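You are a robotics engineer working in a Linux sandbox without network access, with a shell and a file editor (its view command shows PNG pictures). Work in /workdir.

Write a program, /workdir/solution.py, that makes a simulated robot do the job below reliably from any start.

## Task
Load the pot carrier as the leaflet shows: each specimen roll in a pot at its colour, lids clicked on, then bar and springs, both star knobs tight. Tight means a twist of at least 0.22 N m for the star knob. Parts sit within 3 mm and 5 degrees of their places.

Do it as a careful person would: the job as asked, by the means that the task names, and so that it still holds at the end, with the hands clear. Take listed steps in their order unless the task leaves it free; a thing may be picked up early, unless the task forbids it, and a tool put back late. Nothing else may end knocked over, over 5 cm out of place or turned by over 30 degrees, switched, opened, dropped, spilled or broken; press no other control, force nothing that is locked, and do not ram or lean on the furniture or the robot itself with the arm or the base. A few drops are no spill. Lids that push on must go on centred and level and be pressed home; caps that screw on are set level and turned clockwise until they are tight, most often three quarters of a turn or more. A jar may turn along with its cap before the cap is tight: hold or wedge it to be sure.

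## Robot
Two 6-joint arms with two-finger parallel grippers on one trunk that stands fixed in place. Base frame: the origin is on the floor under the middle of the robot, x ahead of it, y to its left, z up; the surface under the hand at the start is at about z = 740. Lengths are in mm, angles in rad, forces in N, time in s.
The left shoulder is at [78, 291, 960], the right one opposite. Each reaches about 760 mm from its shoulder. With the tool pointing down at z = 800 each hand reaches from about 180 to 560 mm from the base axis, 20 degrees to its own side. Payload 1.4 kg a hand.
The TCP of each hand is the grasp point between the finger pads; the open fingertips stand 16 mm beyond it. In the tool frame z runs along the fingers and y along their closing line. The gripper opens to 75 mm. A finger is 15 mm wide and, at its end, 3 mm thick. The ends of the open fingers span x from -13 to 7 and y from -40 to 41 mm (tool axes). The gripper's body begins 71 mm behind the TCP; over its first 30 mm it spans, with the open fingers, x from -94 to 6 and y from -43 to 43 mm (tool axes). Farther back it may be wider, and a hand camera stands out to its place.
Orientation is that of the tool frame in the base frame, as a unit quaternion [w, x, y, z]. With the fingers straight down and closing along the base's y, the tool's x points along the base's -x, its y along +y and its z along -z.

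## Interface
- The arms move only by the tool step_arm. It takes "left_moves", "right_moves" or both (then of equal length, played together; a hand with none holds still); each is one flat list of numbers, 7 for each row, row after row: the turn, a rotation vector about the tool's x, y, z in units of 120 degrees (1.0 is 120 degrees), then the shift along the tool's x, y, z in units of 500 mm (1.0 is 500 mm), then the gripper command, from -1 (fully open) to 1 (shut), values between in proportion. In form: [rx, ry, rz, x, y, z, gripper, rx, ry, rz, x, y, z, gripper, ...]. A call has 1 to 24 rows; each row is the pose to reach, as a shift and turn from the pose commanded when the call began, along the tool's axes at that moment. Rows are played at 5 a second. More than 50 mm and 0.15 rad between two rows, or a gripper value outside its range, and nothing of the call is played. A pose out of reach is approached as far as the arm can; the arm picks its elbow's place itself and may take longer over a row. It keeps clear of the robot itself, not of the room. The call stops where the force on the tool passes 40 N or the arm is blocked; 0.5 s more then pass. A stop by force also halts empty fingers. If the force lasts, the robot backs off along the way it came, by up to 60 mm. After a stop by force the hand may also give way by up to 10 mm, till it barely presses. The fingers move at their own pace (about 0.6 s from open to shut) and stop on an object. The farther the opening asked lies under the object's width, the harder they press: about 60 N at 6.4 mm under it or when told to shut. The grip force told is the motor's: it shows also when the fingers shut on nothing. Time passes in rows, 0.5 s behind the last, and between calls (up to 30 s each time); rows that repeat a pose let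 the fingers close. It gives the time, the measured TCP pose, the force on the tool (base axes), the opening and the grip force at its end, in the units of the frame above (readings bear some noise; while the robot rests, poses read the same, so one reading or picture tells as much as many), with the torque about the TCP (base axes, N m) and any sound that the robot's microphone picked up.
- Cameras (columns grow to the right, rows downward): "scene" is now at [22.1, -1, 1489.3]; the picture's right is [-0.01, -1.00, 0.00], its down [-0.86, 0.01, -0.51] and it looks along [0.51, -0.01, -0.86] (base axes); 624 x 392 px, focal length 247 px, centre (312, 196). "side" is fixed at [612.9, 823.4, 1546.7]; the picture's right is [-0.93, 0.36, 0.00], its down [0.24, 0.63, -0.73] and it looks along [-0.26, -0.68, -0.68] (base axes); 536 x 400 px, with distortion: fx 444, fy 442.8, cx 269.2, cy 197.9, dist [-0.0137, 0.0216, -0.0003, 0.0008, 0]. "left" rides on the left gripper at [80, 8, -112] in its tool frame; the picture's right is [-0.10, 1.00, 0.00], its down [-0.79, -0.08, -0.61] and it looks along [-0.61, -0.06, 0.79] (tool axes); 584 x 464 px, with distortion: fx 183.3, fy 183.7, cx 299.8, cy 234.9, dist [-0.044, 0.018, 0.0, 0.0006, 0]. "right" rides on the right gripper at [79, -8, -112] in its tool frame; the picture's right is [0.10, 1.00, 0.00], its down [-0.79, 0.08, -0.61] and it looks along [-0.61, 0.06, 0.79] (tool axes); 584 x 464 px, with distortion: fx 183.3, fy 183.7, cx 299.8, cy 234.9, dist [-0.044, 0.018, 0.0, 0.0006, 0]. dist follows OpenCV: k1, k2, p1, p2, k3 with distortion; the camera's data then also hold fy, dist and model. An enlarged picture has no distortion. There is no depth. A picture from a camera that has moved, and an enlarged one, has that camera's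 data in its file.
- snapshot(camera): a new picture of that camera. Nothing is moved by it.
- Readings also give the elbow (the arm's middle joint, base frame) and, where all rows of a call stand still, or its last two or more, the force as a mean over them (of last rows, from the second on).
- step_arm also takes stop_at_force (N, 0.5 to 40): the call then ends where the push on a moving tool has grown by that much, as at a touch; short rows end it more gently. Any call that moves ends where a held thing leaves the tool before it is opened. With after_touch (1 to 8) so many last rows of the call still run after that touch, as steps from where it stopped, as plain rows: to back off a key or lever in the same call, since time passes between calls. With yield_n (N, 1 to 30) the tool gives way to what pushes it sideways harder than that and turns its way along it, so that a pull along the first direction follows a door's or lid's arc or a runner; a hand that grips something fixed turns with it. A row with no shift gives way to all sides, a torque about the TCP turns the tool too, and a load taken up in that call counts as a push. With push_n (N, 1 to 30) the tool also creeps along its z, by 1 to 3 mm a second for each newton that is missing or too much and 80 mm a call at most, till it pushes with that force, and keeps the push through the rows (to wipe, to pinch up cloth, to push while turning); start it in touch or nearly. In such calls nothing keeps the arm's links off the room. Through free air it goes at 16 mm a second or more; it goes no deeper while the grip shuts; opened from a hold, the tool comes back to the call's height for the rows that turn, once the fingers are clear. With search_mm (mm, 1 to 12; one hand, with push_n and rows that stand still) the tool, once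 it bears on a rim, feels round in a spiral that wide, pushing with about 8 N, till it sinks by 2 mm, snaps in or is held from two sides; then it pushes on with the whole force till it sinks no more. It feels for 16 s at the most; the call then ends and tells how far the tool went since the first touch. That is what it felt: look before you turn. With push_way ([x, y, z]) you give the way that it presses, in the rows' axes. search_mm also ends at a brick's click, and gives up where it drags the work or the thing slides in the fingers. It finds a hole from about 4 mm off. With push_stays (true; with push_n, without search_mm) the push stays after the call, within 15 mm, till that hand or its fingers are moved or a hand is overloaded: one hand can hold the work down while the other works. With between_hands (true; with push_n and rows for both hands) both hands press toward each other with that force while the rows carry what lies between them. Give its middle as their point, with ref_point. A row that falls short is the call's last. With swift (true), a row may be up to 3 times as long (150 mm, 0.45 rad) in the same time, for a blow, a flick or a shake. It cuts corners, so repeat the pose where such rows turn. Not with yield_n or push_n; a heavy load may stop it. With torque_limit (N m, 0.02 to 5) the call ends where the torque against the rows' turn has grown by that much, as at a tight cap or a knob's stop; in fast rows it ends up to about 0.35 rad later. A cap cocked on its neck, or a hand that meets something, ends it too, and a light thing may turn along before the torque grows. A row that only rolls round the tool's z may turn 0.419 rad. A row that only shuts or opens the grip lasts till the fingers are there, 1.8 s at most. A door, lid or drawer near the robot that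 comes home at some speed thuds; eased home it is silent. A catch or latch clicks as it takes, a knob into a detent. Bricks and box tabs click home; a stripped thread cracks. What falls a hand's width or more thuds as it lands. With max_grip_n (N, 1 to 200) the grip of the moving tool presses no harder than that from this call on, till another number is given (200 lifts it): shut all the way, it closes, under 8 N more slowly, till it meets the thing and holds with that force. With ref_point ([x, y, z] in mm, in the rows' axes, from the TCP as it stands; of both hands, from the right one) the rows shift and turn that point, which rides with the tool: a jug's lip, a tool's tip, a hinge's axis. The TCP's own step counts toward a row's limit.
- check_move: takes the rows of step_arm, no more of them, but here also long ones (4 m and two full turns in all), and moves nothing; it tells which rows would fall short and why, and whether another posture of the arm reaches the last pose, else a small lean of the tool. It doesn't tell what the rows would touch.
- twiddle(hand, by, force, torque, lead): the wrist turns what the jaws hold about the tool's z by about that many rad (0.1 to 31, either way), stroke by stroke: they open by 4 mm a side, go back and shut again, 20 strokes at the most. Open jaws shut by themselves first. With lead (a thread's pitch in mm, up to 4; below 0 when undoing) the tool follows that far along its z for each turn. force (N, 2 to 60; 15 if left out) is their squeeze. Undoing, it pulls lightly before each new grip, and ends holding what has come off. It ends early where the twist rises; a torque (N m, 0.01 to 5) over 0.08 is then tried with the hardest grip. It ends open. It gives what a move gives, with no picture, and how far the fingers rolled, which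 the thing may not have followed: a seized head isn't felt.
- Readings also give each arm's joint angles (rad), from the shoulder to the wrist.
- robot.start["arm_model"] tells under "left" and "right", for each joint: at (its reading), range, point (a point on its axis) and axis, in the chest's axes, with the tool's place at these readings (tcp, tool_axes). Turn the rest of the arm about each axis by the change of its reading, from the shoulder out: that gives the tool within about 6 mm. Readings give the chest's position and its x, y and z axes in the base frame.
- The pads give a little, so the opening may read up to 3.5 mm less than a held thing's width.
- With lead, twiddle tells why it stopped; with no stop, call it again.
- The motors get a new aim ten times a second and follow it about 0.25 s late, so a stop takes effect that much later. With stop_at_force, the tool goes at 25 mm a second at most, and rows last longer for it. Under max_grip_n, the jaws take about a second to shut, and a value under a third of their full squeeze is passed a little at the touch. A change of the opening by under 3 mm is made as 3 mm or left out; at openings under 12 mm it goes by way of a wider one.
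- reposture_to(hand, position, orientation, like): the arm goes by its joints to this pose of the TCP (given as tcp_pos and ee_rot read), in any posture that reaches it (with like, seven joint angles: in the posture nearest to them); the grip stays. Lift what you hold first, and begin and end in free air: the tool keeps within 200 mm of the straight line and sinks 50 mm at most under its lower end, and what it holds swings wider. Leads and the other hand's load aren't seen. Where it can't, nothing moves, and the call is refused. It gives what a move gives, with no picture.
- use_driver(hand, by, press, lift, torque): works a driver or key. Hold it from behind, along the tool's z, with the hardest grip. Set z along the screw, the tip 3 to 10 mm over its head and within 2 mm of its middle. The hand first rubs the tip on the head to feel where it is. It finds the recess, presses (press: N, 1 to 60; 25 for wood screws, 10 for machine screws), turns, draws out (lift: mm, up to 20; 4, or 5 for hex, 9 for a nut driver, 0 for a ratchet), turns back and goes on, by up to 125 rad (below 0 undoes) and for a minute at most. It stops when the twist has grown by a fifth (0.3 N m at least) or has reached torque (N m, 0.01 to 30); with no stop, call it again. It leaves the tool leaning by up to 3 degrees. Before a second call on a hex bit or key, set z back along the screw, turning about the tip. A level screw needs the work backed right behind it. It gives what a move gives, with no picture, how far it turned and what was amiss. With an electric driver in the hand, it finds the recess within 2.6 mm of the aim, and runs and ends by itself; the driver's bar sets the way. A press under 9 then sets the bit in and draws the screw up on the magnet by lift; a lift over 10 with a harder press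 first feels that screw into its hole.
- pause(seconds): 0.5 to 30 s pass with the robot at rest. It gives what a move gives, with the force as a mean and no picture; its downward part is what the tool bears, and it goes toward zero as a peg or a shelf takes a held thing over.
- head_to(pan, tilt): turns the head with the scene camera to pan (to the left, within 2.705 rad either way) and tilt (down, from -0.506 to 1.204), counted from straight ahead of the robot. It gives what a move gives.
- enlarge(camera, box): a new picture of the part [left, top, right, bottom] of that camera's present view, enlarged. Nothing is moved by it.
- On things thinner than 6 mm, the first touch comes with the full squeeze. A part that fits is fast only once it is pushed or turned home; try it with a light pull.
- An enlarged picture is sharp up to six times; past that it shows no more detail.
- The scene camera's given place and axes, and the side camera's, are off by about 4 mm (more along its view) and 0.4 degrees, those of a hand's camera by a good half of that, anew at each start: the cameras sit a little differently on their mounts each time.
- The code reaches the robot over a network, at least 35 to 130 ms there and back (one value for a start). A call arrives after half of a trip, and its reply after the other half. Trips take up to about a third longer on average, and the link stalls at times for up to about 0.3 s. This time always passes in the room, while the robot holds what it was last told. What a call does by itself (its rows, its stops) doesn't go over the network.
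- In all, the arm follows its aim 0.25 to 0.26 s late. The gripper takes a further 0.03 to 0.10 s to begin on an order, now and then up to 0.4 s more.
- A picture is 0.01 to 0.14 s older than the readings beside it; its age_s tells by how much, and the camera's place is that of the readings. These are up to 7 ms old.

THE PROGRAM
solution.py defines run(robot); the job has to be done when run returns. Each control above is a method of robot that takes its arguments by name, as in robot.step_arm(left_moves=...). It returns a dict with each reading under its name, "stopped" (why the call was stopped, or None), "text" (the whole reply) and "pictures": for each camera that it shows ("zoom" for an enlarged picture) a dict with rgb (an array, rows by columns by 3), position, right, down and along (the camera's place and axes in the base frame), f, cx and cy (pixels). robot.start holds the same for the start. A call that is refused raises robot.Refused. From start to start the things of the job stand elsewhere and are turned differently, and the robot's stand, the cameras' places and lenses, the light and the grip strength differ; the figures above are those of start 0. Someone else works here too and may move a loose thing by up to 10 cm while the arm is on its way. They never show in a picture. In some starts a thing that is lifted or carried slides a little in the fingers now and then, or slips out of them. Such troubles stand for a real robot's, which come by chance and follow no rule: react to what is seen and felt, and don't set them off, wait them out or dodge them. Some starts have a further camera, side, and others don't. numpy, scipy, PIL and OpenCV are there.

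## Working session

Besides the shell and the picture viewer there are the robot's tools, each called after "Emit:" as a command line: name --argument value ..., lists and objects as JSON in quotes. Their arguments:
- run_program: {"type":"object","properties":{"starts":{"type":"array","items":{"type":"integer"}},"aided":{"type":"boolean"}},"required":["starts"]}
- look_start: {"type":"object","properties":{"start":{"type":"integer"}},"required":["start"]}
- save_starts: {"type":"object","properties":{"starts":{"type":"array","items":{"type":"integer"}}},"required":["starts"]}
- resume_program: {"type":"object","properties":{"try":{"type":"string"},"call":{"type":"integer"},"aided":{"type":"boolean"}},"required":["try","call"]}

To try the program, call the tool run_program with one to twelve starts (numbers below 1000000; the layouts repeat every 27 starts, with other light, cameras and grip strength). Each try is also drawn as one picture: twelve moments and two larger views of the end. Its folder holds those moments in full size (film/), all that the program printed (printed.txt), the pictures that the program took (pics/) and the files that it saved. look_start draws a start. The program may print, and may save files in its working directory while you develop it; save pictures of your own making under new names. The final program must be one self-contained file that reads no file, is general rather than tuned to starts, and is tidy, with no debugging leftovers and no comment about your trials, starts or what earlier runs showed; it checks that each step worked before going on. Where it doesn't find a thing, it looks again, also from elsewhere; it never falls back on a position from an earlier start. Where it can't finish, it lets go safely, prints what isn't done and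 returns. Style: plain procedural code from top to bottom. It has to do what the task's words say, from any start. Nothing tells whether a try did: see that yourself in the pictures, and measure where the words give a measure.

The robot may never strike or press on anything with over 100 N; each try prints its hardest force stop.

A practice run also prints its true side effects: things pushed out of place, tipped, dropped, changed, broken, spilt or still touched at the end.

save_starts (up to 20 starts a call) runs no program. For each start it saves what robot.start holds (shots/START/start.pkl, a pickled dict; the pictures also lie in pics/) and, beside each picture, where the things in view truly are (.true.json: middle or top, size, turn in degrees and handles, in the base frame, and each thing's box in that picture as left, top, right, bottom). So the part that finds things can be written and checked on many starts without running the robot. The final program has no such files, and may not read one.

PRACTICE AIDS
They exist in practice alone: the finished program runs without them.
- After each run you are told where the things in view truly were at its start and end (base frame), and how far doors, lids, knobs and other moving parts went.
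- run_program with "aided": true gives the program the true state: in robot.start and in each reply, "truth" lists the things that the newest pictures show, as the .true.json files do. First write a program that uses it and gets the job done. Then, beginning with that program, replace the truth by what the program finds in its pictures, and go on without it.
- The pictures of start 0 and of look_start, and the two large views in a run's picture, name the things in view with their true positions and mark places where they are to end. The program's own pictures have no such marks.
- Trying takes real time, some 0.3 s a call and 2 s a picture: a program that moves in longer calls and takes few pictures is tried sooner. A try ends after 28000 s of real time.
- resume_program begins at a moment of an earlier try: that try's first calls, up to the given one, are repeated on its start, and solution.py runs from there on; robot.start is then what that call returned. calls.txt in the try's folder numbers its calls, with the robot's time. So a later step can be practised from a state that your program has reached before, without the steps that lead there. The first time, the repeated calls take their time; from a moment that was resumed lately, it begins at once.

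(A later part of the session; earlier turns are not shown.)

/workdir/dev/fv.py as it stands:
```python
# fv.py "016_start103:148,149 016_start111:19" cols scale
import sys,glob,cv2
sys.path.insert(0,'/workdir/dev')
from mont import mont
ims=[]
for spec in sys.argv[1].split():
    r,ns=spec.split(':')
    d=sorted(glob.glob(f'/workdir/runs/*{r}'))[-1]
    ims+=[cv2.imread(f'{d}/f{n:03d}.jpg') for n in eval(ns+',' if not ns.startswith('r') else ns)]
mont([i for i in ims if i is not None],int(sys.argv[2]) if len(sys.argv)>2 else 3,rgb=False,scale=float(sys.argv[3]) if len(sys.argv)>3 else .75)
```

Emit:
run_program --starts '[237,239,243,245,246,247,248,249,250,251,252,253]'

```text
start 237: the program ran to its end; ended at 2100 s after 1345 calls; force stops 0; side effects: none; picture: runs/037_start237/film.png
truly, at the start (base frame, mm): small test pot middle [463.0, 465.0, 780.0], turned 131.0 degrees; red specimen roll middle [352.0, 364.0, 772.0], turned 60.0 degrees; small test pot middle [467.0, 376.0, 780.0], turned -16.0 degrees; yellow specimen roll middle [359.0, 459.0, 772.0], turned -9.0 degrees; small test pot middle [702.0, 440.0, 780.0], turned -84.0 degrees; green specimen roll middle [383.0, 299.0, 772.0], turned -120.0 degrees; small test pot middle [589.0, 230.0, 780.0], turned -132.0 degrees; blue specimen roll middle [275.0, 438.0, 772.0], turned 106.0 degrees; clamp bar middle [333.0, 25.0, 747.0], turned -99.0 degrees; clamp spring middle [359.0, -223.0, 750.0], turned -95.0 degrees; clamp spring middle [283.0, -360.0, 750.0], turned 96.0 degrees; test pot lid middle [507.0, -260.0, 748.0], turned -3.0 degrees; test pot lid middle [531.0, -350.0, 748.0], turned 100.0 degrees; test pot lid middle [622.0, -152.0, 748.0], turned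 8.0 degrees; test pot lid middle [652.0, -231.0, 748.0], turned -90.0 degrees; star knob middle [332.0, -271.0, 752.0], turned -162.0 degrees
truly, at the end (base frame, mm): small test pot middle [500.0, -59.0, 792.0], turned 70.0 degrees; red specimen roll middle [501.0, 159.0, 788.0], turned 6.0 degrees; small test pot middle [500.0, 158.0, 792.0], turned -91.0 degrees; yellow specimen roll middle [501.0, 82.0, 788.0], turned -63.0 degrees; small test pot middle [500.0, 86.0, 792.0], turned -140.0 degrees; green specimen roll middle [500.0, 15.0, 788.0], turned -153.0 degrees; small test pot middle [500.0, 14.0, 792.0], turned -175.0 degrees; blue specimen roll middle [499.0, -59.0, 788.0], turned -2.0 degrees; clamp bar middle [499.0, 50.0, 846.0], turned -90.0 degrees; clamp spring middle [500.0, 215.0, 863.0], turned -20.0 degrees; clamp spring middle [500.0, -116.0, 863.0], turned -179.0 degrees; test pot lid middle [500.0, 158.0, 831.0], turned 61.0 degrees; test pot lid middle [500.0, 86.0, 831.0], turned 147.0 degrees; test pot lid middle [500.0, 14.0, 831.0], turned 41.0 degrees; test pot lid middle [500.0, -59.0, 831.0], turned -20.0 degrees; star knob middle [500.0, -115.0, 886.0], turned -147.0 degrees
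Mishap: the pot 2 is not where it was
The carrier is loaded.

start 239: the program ran to its end; ended at 776 s after 460 calls; force stops 0; side effects: none; picture: runs/037_start239/film.png
truly, at the start (base frame, mm): small test pot middle [180.0, 653.0, 780.0], turned 101.0 degrees; red specimen roll middle [166.0, 457.0, 772.0], turned -97.0 degrees; small test pot middle [191.0, 539.0, 780.0], turned -79.0 degrees; yellow specimen roll middle [127.0, 494.0, 772.0], turned -132.0 degrees; small test pot middle [309.0, 751.0, 780.0], turned 173.0 degrees; green specimen roll middle [284.0, 522.0, 772.0], turned 22.0 degrees; small test pot middle [428.0, 550.0, 780.0], turned 138.0 degrees; blue specimen roll middle [83.0, 564.0, 772.0], turned 169.0 degrees; clamp bar middle [375.0, 255.0, 747.0], turned -39.0 degrees; clamp spring middle [547.0, 59.0, 750.0], turned -121.0 degrees; clamp spring middle [628.0, 58.0, 750.0], turned 31.0 degrees; test pot lid middle [566.0, 192.0, 748.0], turned 5.0 degrees; test pot lid middle [706.0, 94.0, 748.0], turned 48.0 degrees; test pot lid middle [759.0, 354.0, 748.0], turned 174.0 degrees; test pot lid middle [742.0, 191.0, 748.0], turned 91.0 degrees; star knob middle [624.0, 128.0, 752.0], turned -128.0 degrees
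truly, at the end (base frame, mm): small test pot middle [484.0, 363.0, 792.0], turned 3.0 degrees; red specimen roll middle [166.0, 457.0, 772.0], turned -97.0 degrees; small test pot middle [536.0, 312.0, 792.0], turned -176.0 degrees; yellow specimen roll middle [127.0, 494.0, 772.0], turned -132.0 degrees; small test pot middle [434.0, 415.0, 792.0], turned 92.0 degrees; green specimen roll middle [284.0, 522.0, 772.0], turned 22.0 degrees; small test pot middle [383.0, 465.0, 792.0], turned 23.0 degrees; blue specimen roll middle [83.0, 564.0, 772.0], turned 169.0 degrees; clamp bar middle [375.0, 255.0, 747.0], turned -39.0 degrees; clamp spring middle [547.0, 59.0, 750.0], turned -121.0 degrees; clamp spring middle [628.0, 58.0, 750.0], turned 31.0 degrees; test pot lid middle [566.0, 192.0, 748.0], turned 5.0 degrees; test pot lid middle [706.0, 94.0, 748.0], turned 48.0 degrees; test pot lid middle [680.0, 337.0, 748.0], turned 175.0 degrees; test pot lid middle [742.0, 191.0, 748.0], turned 91.0 degrees; star knob middle [624.0, 128.0, 752.0], turned -128.0 degrees
Mishap: the lid 2 is not where it was
Mishap: the red roll is not where it was
Mishap: the red roll is not where it was
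Mishap: the red roll is not where it was
Mishap: the red roll is not where it was
Mishap: the red roll is not where it was
Mishap: the red roll is not where it was
Mishap: the red roll is not where it was
Mishap: the red roll is not where it was
Not done: roll 1 of 4 is not loaded; roll 2 of 4 is not loaded

start 243: the program ran to its end; ended at 2330 s after 1562 calls; force stops 0; side effects: none; picture: runs/037_start243/film.png
truly, at the start (base frame, mm): small test pot middle [455.0, 440.0, 780.0], turned 69.0 degrees; red specimen roll middle [485.0, 345.0, 772.0], turned -11.0 degrees; small test pot middle [507.0, 268.0, 780.0], turned 36.0 degrees; yellow specimen roll middle [360.0, 475.0, 772.0], turned -159.0 degrees; small test pot middle [592.0, 364.0, 780.0], turned 97.0 degrees; green specimen roll middle [357.0, 135.0, 772.0], turned 60.0 degrees; small test pot middle [649.0, 248.0, 780.0], turned 128.0 degrees; blue specimen roll middle [407.0, 334.0, 772.0], turned 175.0 degrees; clamp bar middle [427.0, 21.0, 747.0], turned -96.0 degrees; clamp spring middle [377.0, -193.0, 750.0], turned 92.0 degrees; clamp spring middle [360.0, -364.0, 750.0], turned 80.0 degrees; test pot lid middle [534.0, -224.0, 748.0], turned -101.0 degrees; test pot lid middle [500.0, -312.0, 748.0], turned -79.0 degrees; test pot lid middle [679.0, -77.0, 748.0], turned -33.0 degrees; test pot lid middle [697.0, -282.0, 748.0], turned -75.0 degrees; star knob middle [373.0, -266.0, 752.0], turned -22.0 degrees
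truly, at the end (base frame, mm): small test pot middle [549.0, -108.0, 792.0], turned 11.0 degrees; red specimen roll middle [547.0, 108.0, 788.0], turned -14.0 degrees; small test pot middle [550.0, -35.0, 792.0], turned 0.0 degrees; yellow specimen roll middle [549.0, 36.0, 788.0], turned 143.0 degrees; small test pot middle [550.0, 36.0, 792.0], turned 34.0 degrees; green specimen roll middle [548.0, -32.0, 788.0], turned 35.0 degrees; small test pot middle [549.0, 108.0, 792.0], turned -177.0 degrees; blue specimen roll middle [549.0, -105.0, 788.0], turned 136.0 degrees; clamp bar middle [549.0, 1.0, 846.0], turned -90.0 degrees; clamp spring middle [551.0, -165.0, 863.0], turned 88.0 degrees; clamp spring middle [549.0, 166.0, 863.0], turned 165.0 degrees; test pot lid middle [550.0, 36.0, 831.0], turned -135.0 degrees; test pot lid middle [549.0, 108.0, 831.0], turned -38.0 degrees; test pot lid middle [549.0, -108.0, 831.0], turned -2.0 degrees; test pot lid middle [550.0, -35.0, 831.0], turned -42.0 degrees; star knob middle [550.0, 165.0, 886.0], turned 53.0 degrees
The carrier is loaded.

start 245: the program ran to its end; ended at 1969 s after 1301 calls; force stops 0; side effects: none; picture: runs/037_start245/film.png
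truly, at the start (base frame, mm): small test pot middle [504.0, 453.0, 780.0], turned -80.0 degrees; red specimen roll middle [329.0, 345.0, 772.0], turned -94.0 degrees; small test pot middle [439.0, 380.0, 780.0], turned 178.0 degrees; yellow specimen roll middle [266.0, 537.0, 772.0], turned 88.0 degrees; small test pot middle [607.0, 385.0, 780.0], turned 146.0 degrees; green specimen roll middle [493.0, 300.0, 772.0], turned -43.0 degrees; small test pot middle [551.0, 151.0, 780.0], turned 102.0 degrees; blue specimen roll middle [379.0, 269.0, 772.0], turned -86.0 degrees; clamp bar middle [283.0, 96.0, 747.0], turned -79.0 degrees; clamp spring middle [230.0, -241.0, 750.0], turned -57.0 degrees; clamp spring middle [393.0, -199.0, 750.0], turned -109.0 degrees; test pot lid middle [324.0, -166.0, 748.0], turned -87.0 degrees; test pot lid middle [523.0, -225.0, 748.0], turned -74.0 degrees; test pot lid middle [585.0, -74.0, 748.0], turned -118.0 degrees; test pot lid middle [629.0, -260.0, 748.0], turned -35.0 degrees; star knob middle [251.0, -133.0, 752.0], turned -74.0 degrees
truly, at the end (base frame, mm): small test pot middle [449.0, 14.0, 792.0], turned -165.0 degrees; small test pot middle [450.0, -59.0, 792.0], turned 90.0 degrees; yellow specimen roll middle [446.0, 88.0, 788.0], turned 10.0 degrees; small test pot middle [449.0, 158.0, 792.0], turned 57.0 degrees; green specimen roll middle [448.0, 18.0, 788.0], turned -77.0 degrees; small test pot middle [450.0, 85.0, 792.0], turned 45.0 degrees; blue specimen roll middle [449.0, -58.0, 788.0], turned -110.0 degrees; clamp bar middle [449.0, 51.0, 846.0], turned -90.0 degrees; clamp spring middle [449.0, -115.0, 863.0], turned 25.0 degrees; clamp spring middle [450.0, 215.0, 863.0], turned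 -65.0 degrees; test pot lid middle [449.0, 158.0, 831.0], turned -83.0 degrees; test pot lid middle [450.0, 85.0, 831.0], turned -38.0 degrees; test pot lid middle [450.0, -59.0, 831.0], turned -75.0 degrees; test pot lid middle [449.0, 14.0, 831.0], turned 1.0 degrees; star knob middle [450.0, -115.0, 886.0], turned -143.0 degrees; star knob middle [450.0, 215.0, 886.0], turned -56.0 degrees
The carrier is loaded.

start 246: the program ran to its end; ended at 2207 s after 1441 calls; force stops 0; side effects: none; picture: runs/037_start246/film.png
truly, at the start (base frame, mm): small test pot middle [595.0, 323.0, 780.0], turned -150.0 degrees; red specimen roll middle [436.0, 94.0, 772.0], turned 1.0 degrees; small test pot middle [520.0, 200.0, 780.0], turned -8.0 degrees; yellow specimen roll middle [330.0, 195.0, 772.0], turned -16.0 degrees; small test pot middle [738.0, 231.0, 780.0], turned -76.0 degrees; green specimen roll middle [334.0, 80.0, 772.0], turned 95.0 degrees; small test pot middle [638.0, 106.0, 780.0], turned 88.0 degrees; blue specimen roll middle [511.0, 114.0, 772.0], turned -74.0 degrees; clamp bar middle [417.0, -134.0, 747.0], turned -86.0 degrees; clamp spring middle [475.0, -403.0, 750.0], turned -134.0 degrees; clamp spring middle [326.0, -434.0, 750.0], turned -61.0 degrees; test pot lid middle [509.0, -312.0, 748.0], turned -108.0 degrees; test pot lid middle [537.0, -452.0, 748.0], turned -166.0 degrees; test pot lid middle [670.0, -391.0, 748.0], turned -2.0 degrees; test pot lid middle [790.0, -387.0, 748.0], turned 161.0 degrees; star knob middle [401.0, -399.0, 752.0], turned -164.0 degrees
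truly, at the end (base frame, mm): small test pot middle [549.0, -136.0, 792.0], turned 165.0 degrees; red specimen roll middle [550.0, 10.0, 788.0], turned -12.0 degrees; small test pot middle [550.0, -208.0, 792.0], turned -102.0 degrees; yellow specimen roll middle [549.0, -65.0, 788.0], turned -52.0 degrees; small test pot middle [549.0, 8.0, 792.0], turned -72.0 degrees; green specimen roll middle [548.0, -135.0, 788.0], turned 59.0 degrees; small test pot middle [550.0, -64.0, 792.0], turned 63.0 degrees; blue specimen roll middle [550.0, -206.0, 788.0], turned -118.0 degrees; clamp bar middle [549.0, -100.0, 846.0], turned -90.0 degrees; clamp spring middle [550.0, 65.0, 863.0], turned -83.0 degrees; clamp spring middle [551.0, -265.0, 863.0], turned -16.0 degrees; test pot lid middle [549.0, -136.0, 831.0], turned -132.0 degrees; test pot lid middle [549.0, 8.0, 831.0], turned -116.0 degrees; test pot lid middle [550.0, -64.0, 831.0], turned 46.0 degrees; test pot lid middle [550.0, -208.0, 831.0], turned 134.0 degrees; star knob middle [550.0, -265.0, 886.0], turned -139.0 degrees
Mishap: the pot 4 is not where it was
The carrier is loaded.

start 247: the program ran to its end; ended at 2005 s after 1238 calls; force stops 0; side effects: none; picture: runs/037_start247/film.png
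truly, at the start (base frame, mm): small test pot middle [354.0, 417.0, 780.0], turned 175.0 degrees; red specimen roll middle [382.0, 279.0, 772.0], turned 73.0 degrees; small test pot middle [482.0, 239.0, 780.0], turned -99.0 degrees; yellow specimen roll middle [311.0, 334.0, 772.0], turned 80.0 degrees; small test pot middle [483.0, 359.0, 780.0], turned -172.0 degrees; green specimen roll middle [349.0, 180.0, 772.0], turned -149.0 degrees; small test pot middle [648.0, 253.0, 780.0], turned -7.0 degrees; blue specimen roll middle [270.0, 207.0, 772.0], turned 151.0 degrees; clamp bar middle [419.0, -26.0, 747.0], turned -87.0 degrees; clamp spring middle [327.0, -190.0, 750.0], turned 140.0 degrees; clamp spring middle [348.0, -485.0, 750.0], turned 89.0 degrees; test pot lid middle [388.0, -282.0, 748.0], turned 76.0 degrees; test pot lid middle [532.0, -350.0, 748.0], turned 106.0 degrees; test pot lid middle [689.0, -380.0, 748.0], turned -88.0 degrees; test pot lid middle [585.0, -462.0, 748.0], turned 163.0 degrees; star knob middle [310.0, -243.0, 752.0], turned -117.0 degrees
truly, at the end (base frame, mm): small test pot middle [500.0, -85.0, 792.0], turned 33.0 degrees; red specimen roll middle [500.0, 60.0, 788.0], turned 73.0 degrees; small test pot middle [499.0, 58.0, 792.0], turned 177.0 degrees; yellow specimen roll middle [497.0, -12.0, 788.0], turned 13.0 degrees; small test pot middle [500.0, -157.0, 792.0], turned 134.0 degrees; green specimen roll middle [498.0, -86.0, 788.0], turned 166.0 degrees; small test pot middle [500.0, -13.0, 792.0], turned -20.0 degrees; blue specimen roll middle [498.0, -158.0, 788.0], turned 89.0 degrees; clamp bar middle [499.0, -51.0, 846.0], turned -90.0 degrees; clamp spring middle [500.0, 116.0, 863.0],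 turned -158.0 degrees; clamp spring middle [501.0, -214.0, 863.0], turned 156.0 degrees; test pot lid middle [499.0, 58.0, 831.0], turned 130.0 degrees; test pot lid middle [500.0, -13.0, 831.0], turned -161.0 degrees; test pot lid middle [500.0, -157.0, 831.0], turned -122.0 degrees; test pot lid middle [500.0, -85.0, 831.0], turned -142.0 degrees; star knob middle [500.0, 115.0, 886.0], turned -46.0 degrees
Mishap: the pot 1 is not where it was
The carrier is loaded.

start 248: the program ran to its end; ended at 2882 s after 1899 calls; force stops 0; side effects: none; picture: runs/037_start248/film.png
truly, at the start (base frame, mm): small test pot middle [537.0, 333.0, 780.0], turned -142.0 degrees; red specimen roll middle [381.0, 254.0, 772.0], turned -14.0 degrees; small test pot middle [410.0, 177.0, 780.0], turned -79.0 degrees; yellow specimen roll middle [524.0, 427.0, 772.0], turned -137.0 degrees; small test pot middle [561.0, 251.0, 780.0], turned -40.0 degrees; green specimen roll middle [541.0, 175.0, 772.0], turned 103.0 degrees; small test pot middle [747.0, 165.0, 780.0], turned -90.0 degrees; blue specimen roll middle [482.0, 222.0, 772.0], turned -178.0 degrees; clamp bar middle [427.0, -67.0, 747.0], turned -89.0 degrees; clamp spring middle [481.0, -260.0, 750.0], turned 134.0 degrees; clamp spring middle [371.0, -410.0, 750.0], turned -113.0 degrees; test pot lid middle [667.0, -212.0, 748.0], turned 99.0 degrees; test pot lid middle [576.0, -380.0, 748.0], turned 30.0 degrees; test pot lid middle [749.0, -198.0, 748.0], turned -179.0 degrees; test pot lid middle [640.0, -474.0, 748.0], turned 16.0 degrees; star knob middle [479.0, -347.0, 752.0], turned 37.0 degrees
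truly, at the end (base frame, mm): small test pot middle [600.0, -86.0, 792.0], turned -148.0 degrees; red specimen roll middle [603.0, 56.0, 788.0], turned -8.0 degrees; small test pot middle [600.0, -158.0, 792.0], turned -170.0 degrees; yellow specimen roll middle [598.0, -13.0, 788.0], turned 142.0 degrees; small test pot middle [599.0, -13.0, 792.0], turned -70.0 degrees; green specimen roll middle [598.0, -88.0, 788.0], turned 79.0 degrees; small test pot middle [600.0, 58.0, 792.0], turned -105.0 degrees; blue specimen roll middle [598.0, -158.0, 788.0], turned 134.0 degrees; clamp bar middle [600.0, -50.0, 846.0], turned -90.0 degrees; clamp spring middle [600.0, -214.0, 863.0], turned 137.0 degrees; clamp spring middle [599.0, 115.0, 863.0], turned -33.0 degrees; test pot lid middle [600.0, -158.0, 831.0], turned 58.0 degrees; test pot lid middle [599.0, -13.0, 831.0], turned 69.0 degrees; test pot lid middle [600.0, -86.0, 831.0], turned -165.0 degrees; test pot lid middle [600.0, 58.0, 831.0], turned 114.0 degrees; star knob middle [600.0, 115.0, 886.0], turned 83.0 degrees
Mishap: the right hand does not get to its place
Mishap: the lid 1 has swung too far in the fingers
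Mishap: the right hand does not get to its place
Mishap: the lid 4 is not where it was
The carrier is loaded.

start 249: the program ran to its end; ended at 2165 s after 1432 calls; force stops 0; side effects: none; picture: runs/037_start249/film.png
truly, at the start (base frame, mm): small test pot middle [456.0, 312.0, 780.0], turned -158.0 degrees; red specimen roll middle [289.0, 212.0, 772.0], turned 41.0 degrees; small test pot middle [418.0, 231.0, 780.0], turned -178.0 degrees; yellow specimen roll middle [368.0, 427.0, 772.0], turned 72.0 degrees; small test pot middle [588.0, 352.0, 780.0], turned -125.0 degrees; green specimen roll middle [422.0, 110.0, 772.0], turned -85.0 degrees; small test pot middle [607.0, 131.0, 780.0], turned -78.0 degrees; blue specimen roll middle [362.0, 327.0, 772.0], turned 90.0 degrees; clamp bar middle [359.0, -27.0, 747.0], turned -91.0 degrees; clamp spring middle [337.0, -316.0, 750.0], turned 138.0 degrees; clamp spring middle [286.0, -368.0, 750.0], turned -165.0 degrees; test pot lid middle [534.0, -274.0, 748.0], turned -57.0 degrees; test pot lid middle [445.0, -397.0, 748.0], turned -16.0 degrees; test pot lid middle [642.0, -240.0, 748.0], turned 42.0 degrees; test pot lid middle [551.0, -487.0, 748.0], turned 75.0 degrees; star knob middle [449.0, -228.0, 752.0], turned -67.0 degrees
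truly, at the end (base frame, mm): small test pot middle [499.0, -107.0, 792.0], turned 174.0 degrees; red specimen roll middle [500.0, 110.0, 788.0], turned 20.0 degrees; small test pot middle [499.0, -35.0, 792.0], turned 137.0 degrees; yellow specimen roll middle [500.0, 39.0, 788.0], turned 17.0 degrees; small test pot middle [501.0, 108.0, 792.0], turned 154.0 degrees; green specimen roll middle [499.0, -33.0, 788.0], turned -96.0 degrees; small test pot middle [500.0, 36.0, 792.0], turned -98.0 degrees; blue specimen roll middle [498.0, -104.0, 788.0], turned 17.0 degrees; clamp bar middle [499.0, 1.0, 846.0], turned -90.0 degrees; clamp spring middle [500.0, 165.0, 863.0], turned -171.0 degrees; clamp spring middle [500.0, -165.0, 863.0], turned -94.0 degrees; test pot lid middle [501.0, 108.0, 831.0], turned -17.0 degrees; test pot lid middle [500.0, 36.0, 831.0], turned 23.0 degrees; test pot lid middle [499.0, -35.0, 831.0], turned 73.0 degrees; test pot lid middle [499.0, -107.0, 831.0], turned 136.0 degrees; star knob middle [500.0, -165.0, 886.0], turned -62.0 degrees
Mishap: the pot 2 is not where it was
The carrier is loaded.

start 250: the program ran to its end; ended at 2144 s after 1348 calls; force stops 0; side effects: none; picture: runs/037_start250/film.png
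truly, at the start (base frame, mm): small test pot middle [60.0, 684.0, 780.0], turned 43.0 degrees; red specimen roll middle [160.0, 548.0, 772.0], turned -1.0 degrees; small test pot middle [180.0, 663.0, 780.0], turned 71.0 degrees; yellow specimen roll middle [-17.0, 587.0, 772.0], turned 26.0 degrees; small test pot middle [204.0, 829.0, 780.0], turned -20.0 degrees; green specimen roll middle [225.0, 500.0, 772.0], turned 150.0 degrees; small test pot middle [273.0, 576.0, 780.0], turned -134.0 degrees; blue specimen roll middle [84.0, 589.0, 772.0], turned 136.0 degrees; clamp bar middle [354.0, 311.0, 747.0], turned -45.0 degrees; clamp spring middle [466.0, 263.0, 750.0], turned 8.0 degrees; clamp spring middle [584.0, 65.0, 750.0], turned -2.0 degrees; test pot lid middle [559.0, 228.0, 748.0], turned -114.0 degrees; test pot lid middle [776.0, 143.0, 748.0], turned -47.0 degrees; test pot lid middle [616.0, 333.0, 748.0], turned 174.0 degrees; test pot lid middle [718.0, 197.0, 748.0], turned -58.0 degrees; star knob middle [443.0, 114.0, 752.0], turned -41.0 degrees
truly, at the end (base frame, mm): small test pot middle [500.0, 347.0, 792.0], turned -82.0 degrees; red specimen roll middle [349.0, 501.0, 788.0], turned -52.0 degrees; small test pot middle [449.0, 399.0, 792.0], turned -35.0 degrees; yellow specimen roll middle [399.0, 451.0, 788.0], turned -55.0 degrees; small test pot middle [348.0, 501.0, 792.0], turned -126.0 degrees; green specimen roll middle [449.0, 395.0, 788.0], turned 130.0 degrees; small test pot middle [399.0, 450.0, 792.0], turned 101.0 degrees; blue specimen roll middle [501.0, 349.0, 788.0], turned 38.0 degrees; clamp bar middle [424.0, 424.0, 846.0], turned -45.0 degrees; clamp spring middle [541.0, 307.0, 863.0], turned -22.0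 degrees; clamp spring middle [308.0, 541.0, 863.0], turned 65.0 degrees; test pot lid middle [348.0, 501.0, 831.0], turned -83.0 degrees; test pot lid middle [500.0, 347.0, 831.0], turned -48.0 degrees; test pot lid middle [399.0, 450.0, 831.0], turned 140.0 degrees; test pot lid middle [449.0, 399.0, 831.0], turned -64.0 degrees; star knob middle [308.0, 541.0, 886.0], turned 60.0 degrees
Mishap: the lid 1 is not where it was
Mishap: the lid 1 is not where it was
Mishap: the lid 1 is not where it was
The carrier is loaded.

start 251: the program ran to its end; ended at 2248 s after 1412 calls; force stops 0; side effects: none; picture: runs/037_start251/film.png
truly, at the start (base frame, mm): small test pot middle [482.0, 285.0, 780.0], turned 43.0 degrees; red specimen roll middle [340.0, 104.0, 772.0], turned 158.0 degrees; small test pot middle [432.0, 137.0, 780.0], turned 14.0 degrees; yellow specimen roll middle [388.0, 335.0, 772.0], turned 61.0 degrees; small test pot middle [675.0, 282.0, 780.0], turned 165.0 degrees; green specimen roll middle [286.0, 50.0, 772.0], turned 102.0 degrees; small test pot middle [545.0, 179.0, 780.0], turned -80.0 degrees; blue specimen roll middle [337.0, 197.0, 772.0], turned -169.0 degrees; clamp bar middle [388.0, -136.0, 747.0], turned -85.0 degrees; clamp spring middle [322.0, -329.0, 750.0], turned 94.0 degrees; clamp spring middle [281.0, -508.0, 750.0], turned 118.0 degrees; test pot lid middle [477.0, -313.0, 748.0], turned 171.0 degrees; test pot lid middle [391.0, -486.0, 748.0], turned -66.0 degrees; test pot lid middle [645.0, -319.0, 748.0], turned -148.0 degrees; test pot lid middle [549.0, -434.0, 748.0], turned -97.0 degrees; star knob middle [306.0, -394.0, 752.0], turned 150.0 degrees
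truly, at the end (base frame, mm): small test pot middle [500.0, -208.0, 792.0], turned -16.0 degrees; red specimen roll middle [496.0, 12.0, 788.0], turned 136.0 degrees; small test pot middle [500.0, -64.0, 792.0], turned -14.0 degrees; yellow specimen roll middle [499.0, -65.0, 788.0], turned 16.0 degrees; small test pot middle [499.0, 8.0, 792.0], turned -155.0 degrees; green specimen roll middle [498.0, -136.0, 788.0], turned 65.0 degrees; small test pot middle [499.0, -135.0, 792.0], turned -111.0 degrees; blue specimen roll middle [499.0, -206.0, 788.0], turned 118.0 degrees; clamp bar middle [500.0, -100.0, 846.0], turned -90.0 degrees; clamp spring middle [500.0, 66.0, 863.0], turned -167.0 degrees; clamp spring middle [500.0, -265.0, 863.0], turned 142.0 degrees; test pot lid middle [500.0, -208.0, 831.0], turned -56.0 degrees; test pot lid middle [499.0, 8.0, 831.0], turned 40.0 degrees; test pot lid middle [499.0, -135.0, 831.0], turned -107.0 degrees; test pot lid middle [500.0, -64.0, 831.0], turned -34.0 degrees; star knob middle [500.0, 65.0, 886.0], turned -116.0 degrees
Mishap: the knob 2 is not where it was
The carrier is loaded.

start 252: the program ran to its end; ended at 2011 s after 1276 calls; force stops 0; side effects: none; picture: runs/037_start252/film.png
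truly, at the start (base frame, mm): small test pot middle [446.0, 377.0, 780.0], turned 167.0 degrees; red specimen roll middle [360.0, 188.0, 772.0], turned -175.0 degrees; small test pot middle [592.0, 256.0, 780.0], turned 56.0 degrees; yellow specimen roll middle [291.0, 352.0, 772.0], turned 108.0 degrees; small test pot middle [503.0, 261.0, 780.0], turned 71.0 degrees; green specimen roll middle [295.0, 51.0, 772.0], turned 23.0 degrees; small test pot middle [603.0, 168.0, 780.0], turned 134.0 degrees; blue specimen roll middle [367.0, 271.0, 772.0], turned 14.0 degrees; clamp bar middle [392.0, -64.0, 747.0], turned -80.0 degrees; clamp spring middle [323.0, -353.0, 750.0], turned -100.0 degrees; clamp spring middle [293.0, -393.0, 750.0], turned -33.0 degrees; test pot lid middle [524.0, -369.0, 748.0], turned -167.0 degrees; test pot lid middle [491.0, -472.0, 748.0], turned 65.0 degrees; test pot lid middle [615.0, -348.0, 748.0], turned -154.0 degrees; test pot lid middle [628.0, -495.0, 748.0], turned -47.0 degrees; star knob middle [517.0, -251.0, 752.0], turned 91.0 degrees
truly, at the end (base frame, mm): small test pot middle [500.0, -14.0, 792.0], turned 139.0 degrees; red specimen roll middle [499.0, 58.0, 788.0], turned 152.0 degrees; small test pot middle [499.0, -158.0, 792.0], turned 2.0 degrees; yellow specimen roll middle [500.0, -13.0, 788.0], turned 13.0 degrees; small test pot middle [500.0, 58.0, 792.0], turned 12.0 degrees; green specimen roll middle [497.0, -86.0, 788.0], turned -8.0 degrees; small test pot middle [499.0, -86.0, 792.0], turned 107.0 degrees; blue specimen roll middle [497.0, -160.0, 788.0], turned -54.0 degrees; clamp bar middle [499.0, -51.0, 846.0], turned -90.0 degrees; clamp spring middle [501.0, 115.0, 863.0], turned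 14.0 degrees; clamp spring middle [500.0, -215.0, 863.0], turned 25.0 degrees; test pot lid middle [500.0, 58.0, 831.0], turned -119.0 degrees; test pot lid middle [499.0, -158.0, 831.0], turned 117.0 degrees; test pot lid middle [500.0, -14.0, 831.0], turned -109.0 degrees; test pot lid middle [499.0, -86.0, 831.0], turned 11.0 degrees; star knob middle [500.0, -215.0, 886.0], turned 106.0 degrees
Mishap: the pot 1 is not where it was
The carrier is loaded.

start 253: the program ran to its end; ended at 2215 s after 1570 calls; force stops 0; side effects: none; picture: runs/037_start253/film.png
truly, at the start (base frame, mm): small test pot middle [453.0, 346.0, 780.0], turned -17.0 degrees; red specimen roll middle [438.0, 139.0, 772.0], turned -93.0 degrees; small test pot middle [504.0, 157.0, 780.0], turned -68.0 degrees; yellow specimen roll middle [344.0, 371.0, 772.0], turned -66.0 degrees; small test pot middle [639.0, 246.0, 780.0], turned -145.0 degrees; green specimen roll middle [346.0, 148.0, 772.0], turned -2.0 degrees; small test pot middle [589.0, 137.0, 780.0], turned 18.0 degrees; blue specimen roll middle [410.0, 249.0, 772.0], turned -11.0 degrees; clamp bar middle [384.0, -87.0, 747.0], turned -89.0 degrees; clamp spring middle [350.0, -346.0, 750.0], turned -166.0 degrees; clamp spring middle [345.0, -507.0, 750.0], turned -142.0 degrees; test pot lid middle [463.0, -327.0, 748.0], turned 83.0 degrees; test pot lid middle [463.0, -436.0, 748.0], turned 152.0 degrees; test pot lid middle [709.0, -305.0, 748.0], turned -24.0 degrees; test pot lid middle [692.0, -455.0, 748.0], turned -173.0 degrees; star knob middle [387.0, -401.0, 752.0], turned 159.0 degrees
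truly, at the end (base frame, mm): small test pot middle [551.0, -208.0, 792.0], turned -80.0 degrees; red specimen roll middle [547.0, 11.0, 788.0], turned -125.0 degrees; small test pot middle [549.0, -136.0, 792.0], turned -91.0 degrees; yellow specimen roll middle [547.0, -61.0, 788.0], turned -153.0 degrees; small test pot middle [549.0, 8.0, 792.0], turned 146.0 degrees; green specimen roll middle [549.0, -138.0, 788.0], turned -41.0 degrees; small test pot middle [549.0, -64.0, 792.0], turned -8.0 degrees; blue specimen roll middle [548.0, -209.0, 788.0], turned -70.0 degrees; clamp bar middle [550.0, -100.0, 846.0], turned -90.0 degrees; clamp spring middle [551.0, 65.0, 863.0], turned -61.0 degrees; clamp spring middle [549.0, -265.0, 863.0], turned -103.0 degrees; test pot lid middle [549.0, -64.0, 831.0], turned 124.0 degrees; test pot lid middle [549.0, 8.0, 831.0], turned -157.0 degrees; test pot lid middle [551.0, -208.0, 831.0], turned 47.0 degrees; test pot lid middle [549.0, -136.0, 831.0], turned -116.0 degrees; star knob middle [550.0, 65.0, 886.0], turned -151.0 degrees
The carrier is loaded.
```

```bash
cd /workdir; n=$(grep -n "fetch red roll" runs/037_start239/log.txt | head -1 | cut -d: -f1); sed -n "$n,+22p" runs/037_start239/log.txt | cut -c1-220
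```

```text
fetch red roll [156.38 458.88 771.5 ] 0 2.7 left [36.  0.] False
   way 0.47 [[-65.0, 516.0, 1004.0], [-65.0, 516.0, 1004.0], [165.0, 460.0, 869.0], [165.0, 460.0, 869.0]]
   look 139 {}
   head 141 {}
MISHAP the red roll is not where it was 533.0 {'call': 163, 'pic': 141} 
   way 0.44 [[166.0, 462.0, 870.0], [166.0, 462.0, 870.0], [-67.0, 517.0, 1003.0], [-67.0, 517.0, 1003.0]]
  found red roll False [156.41 458.73 740.  ]
  inspect [156.41 458.73 771.5 ]
   way 0.46 [[-66.0, 517.0, 1004.0], [-66.0, 517.0, 1004.0], [273.0, 463.0, 915.0], [273.0, 463.0, 915.0]]
   way 0.46 [[273.0, 466.0, 915.0], [273.0, 466.0, 915.0], [120.0, 556.0, 918.0], [120.0, 556.0, 918.0]]
  found red roll (array([155.53, 459.12, 771.5 ]), 0) [156.41 458.73 740.  ]
fetch red roll [155.53 459.12 771.5 ] 0 3.59 left [36.  0.] False
   way 50.47 [[122.0, 558.0, 918.0], [122.0, 558.0, 918.0], [165.0, 460.0, 869.0], [165.0, 460.0, 869.0]]
   look 154 {}
   head 156 {}
MISHAP the red roll is not where it was 566.8 {'call': 170, 'pic': 156} 
   way 0.44 [[166.0, 462.0, 870.0], [166.0, 462.0, 870.0], [-67.0, 517.0, 1003.0], [-67.0, 517.0, 1003.0]]
  found red roll False [155.85 458.71 740.  ]
  inspect [155.85 458.71 771.5 ]
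   way 0.46 [[-67.0, 516.0, 1003.0], [-67.0, 516.0, 1003.0], [273.0, 464.0, 915.0], [273.0, 464.0, 915.0]]
   way 0.46 [[273.0, 465.0, 914.0], [273.0, 465.0, 914.0], [119.0, 556.0, 918.0], [119.0, 556.0, 918.0]]
  found red roll (array([155.76, 458.95, 771.5 ]), 0) [155.85 458.71 740.  ]
fetch red roll [155.76 458.95 771.5 ] 0 5.09 left [36.  0.] False
```

```bash
cd /workdir && python3 dev/fv.py "037_start239:138,139,141,149,150,152" 3 0.8 2>&1 | tail -2; grep -n "PLATFORM" src/*.py | cut -c1-220; sed -n 278,310p src/c_estimate.py
```

```text
src/b_models.py:120:PLATFORM = block(range(-194, 167, 20), range(-435, 436, 15), (830, 872))  # the plate that the arms stand on
src/c_estimate.py:315:    paint(mask, view, apply(inverse(camera), PLATFORM))
    slopes = (to_pixels(view, local[:, None] + 0.01 * np.eye(3)) - pixels[:, None]) / 0.01
    along = unit(np.einsum("ni,nij->nj", corners[index + 1] - corners[index], slopes))
    normals = np.c_[along[:, 1], -along[:, 0]]
    return {"places": apply(camera, local), "pixels": pixels, "normals": normals, "depth": local[:, 2],
            "slopes": camera[:3, :3] @ slopes}


def ray_hits(solid, origin, targets, swell):
    """Whether the stretches from origin to each target pass through a solid (all in the solid's frame)."""
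    rays = targets - origin
    rays = np.where(np.abs(rays) < 1e-9, 1e-9, rays)
    if len(solid) == 2:
        low, high = (np.array(solid[0]) - swell - origin) / rays, (np.array(solid[1]) + swell - origin) / rays
        enter, leave = np.minimum(low, high).max(1), np.maximum(low, high).min(1)
    else:
        x, y, radius, bottom, top = solid
        offset, square = origin[:2] - (x, y), np.sum(rays[:, :2] ** 2, 1)
        middle = -(rays[:, :2] @ offset) / square
        half = middle**2 - (offset @ offset - (radius + swell) ** 2) / square
        half = np.sqrt(np.maximum(half, 0)) - (half < 0)
        low, high = (bottom - origin[2]) / rays[:, 2], (top + swell - origin[2]) / rays[:, 2]
        enter, leave = np.maximum(middle - half, np.minimum(low, high)), np.minimum(middle + half, np.maximum(low, high))
    return (enter < leave) & (leave > 0) & ((1 - enter) * np.linalg.norm(rays, axis=1) > 3 * swell + 2)


def paint(mask, view, local):
    """Fill the outline of convex points, given in the camera's frame."""
    local = local[local[:, 2] > 5]
    if len(local) > 2:
        cv2.fillConvexPoly(mask, cv2.convexHull(np.clip(to_pixels(view, local), -3000, 3000).astype(np.int32)), 1)


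def robot_mask(view):
```

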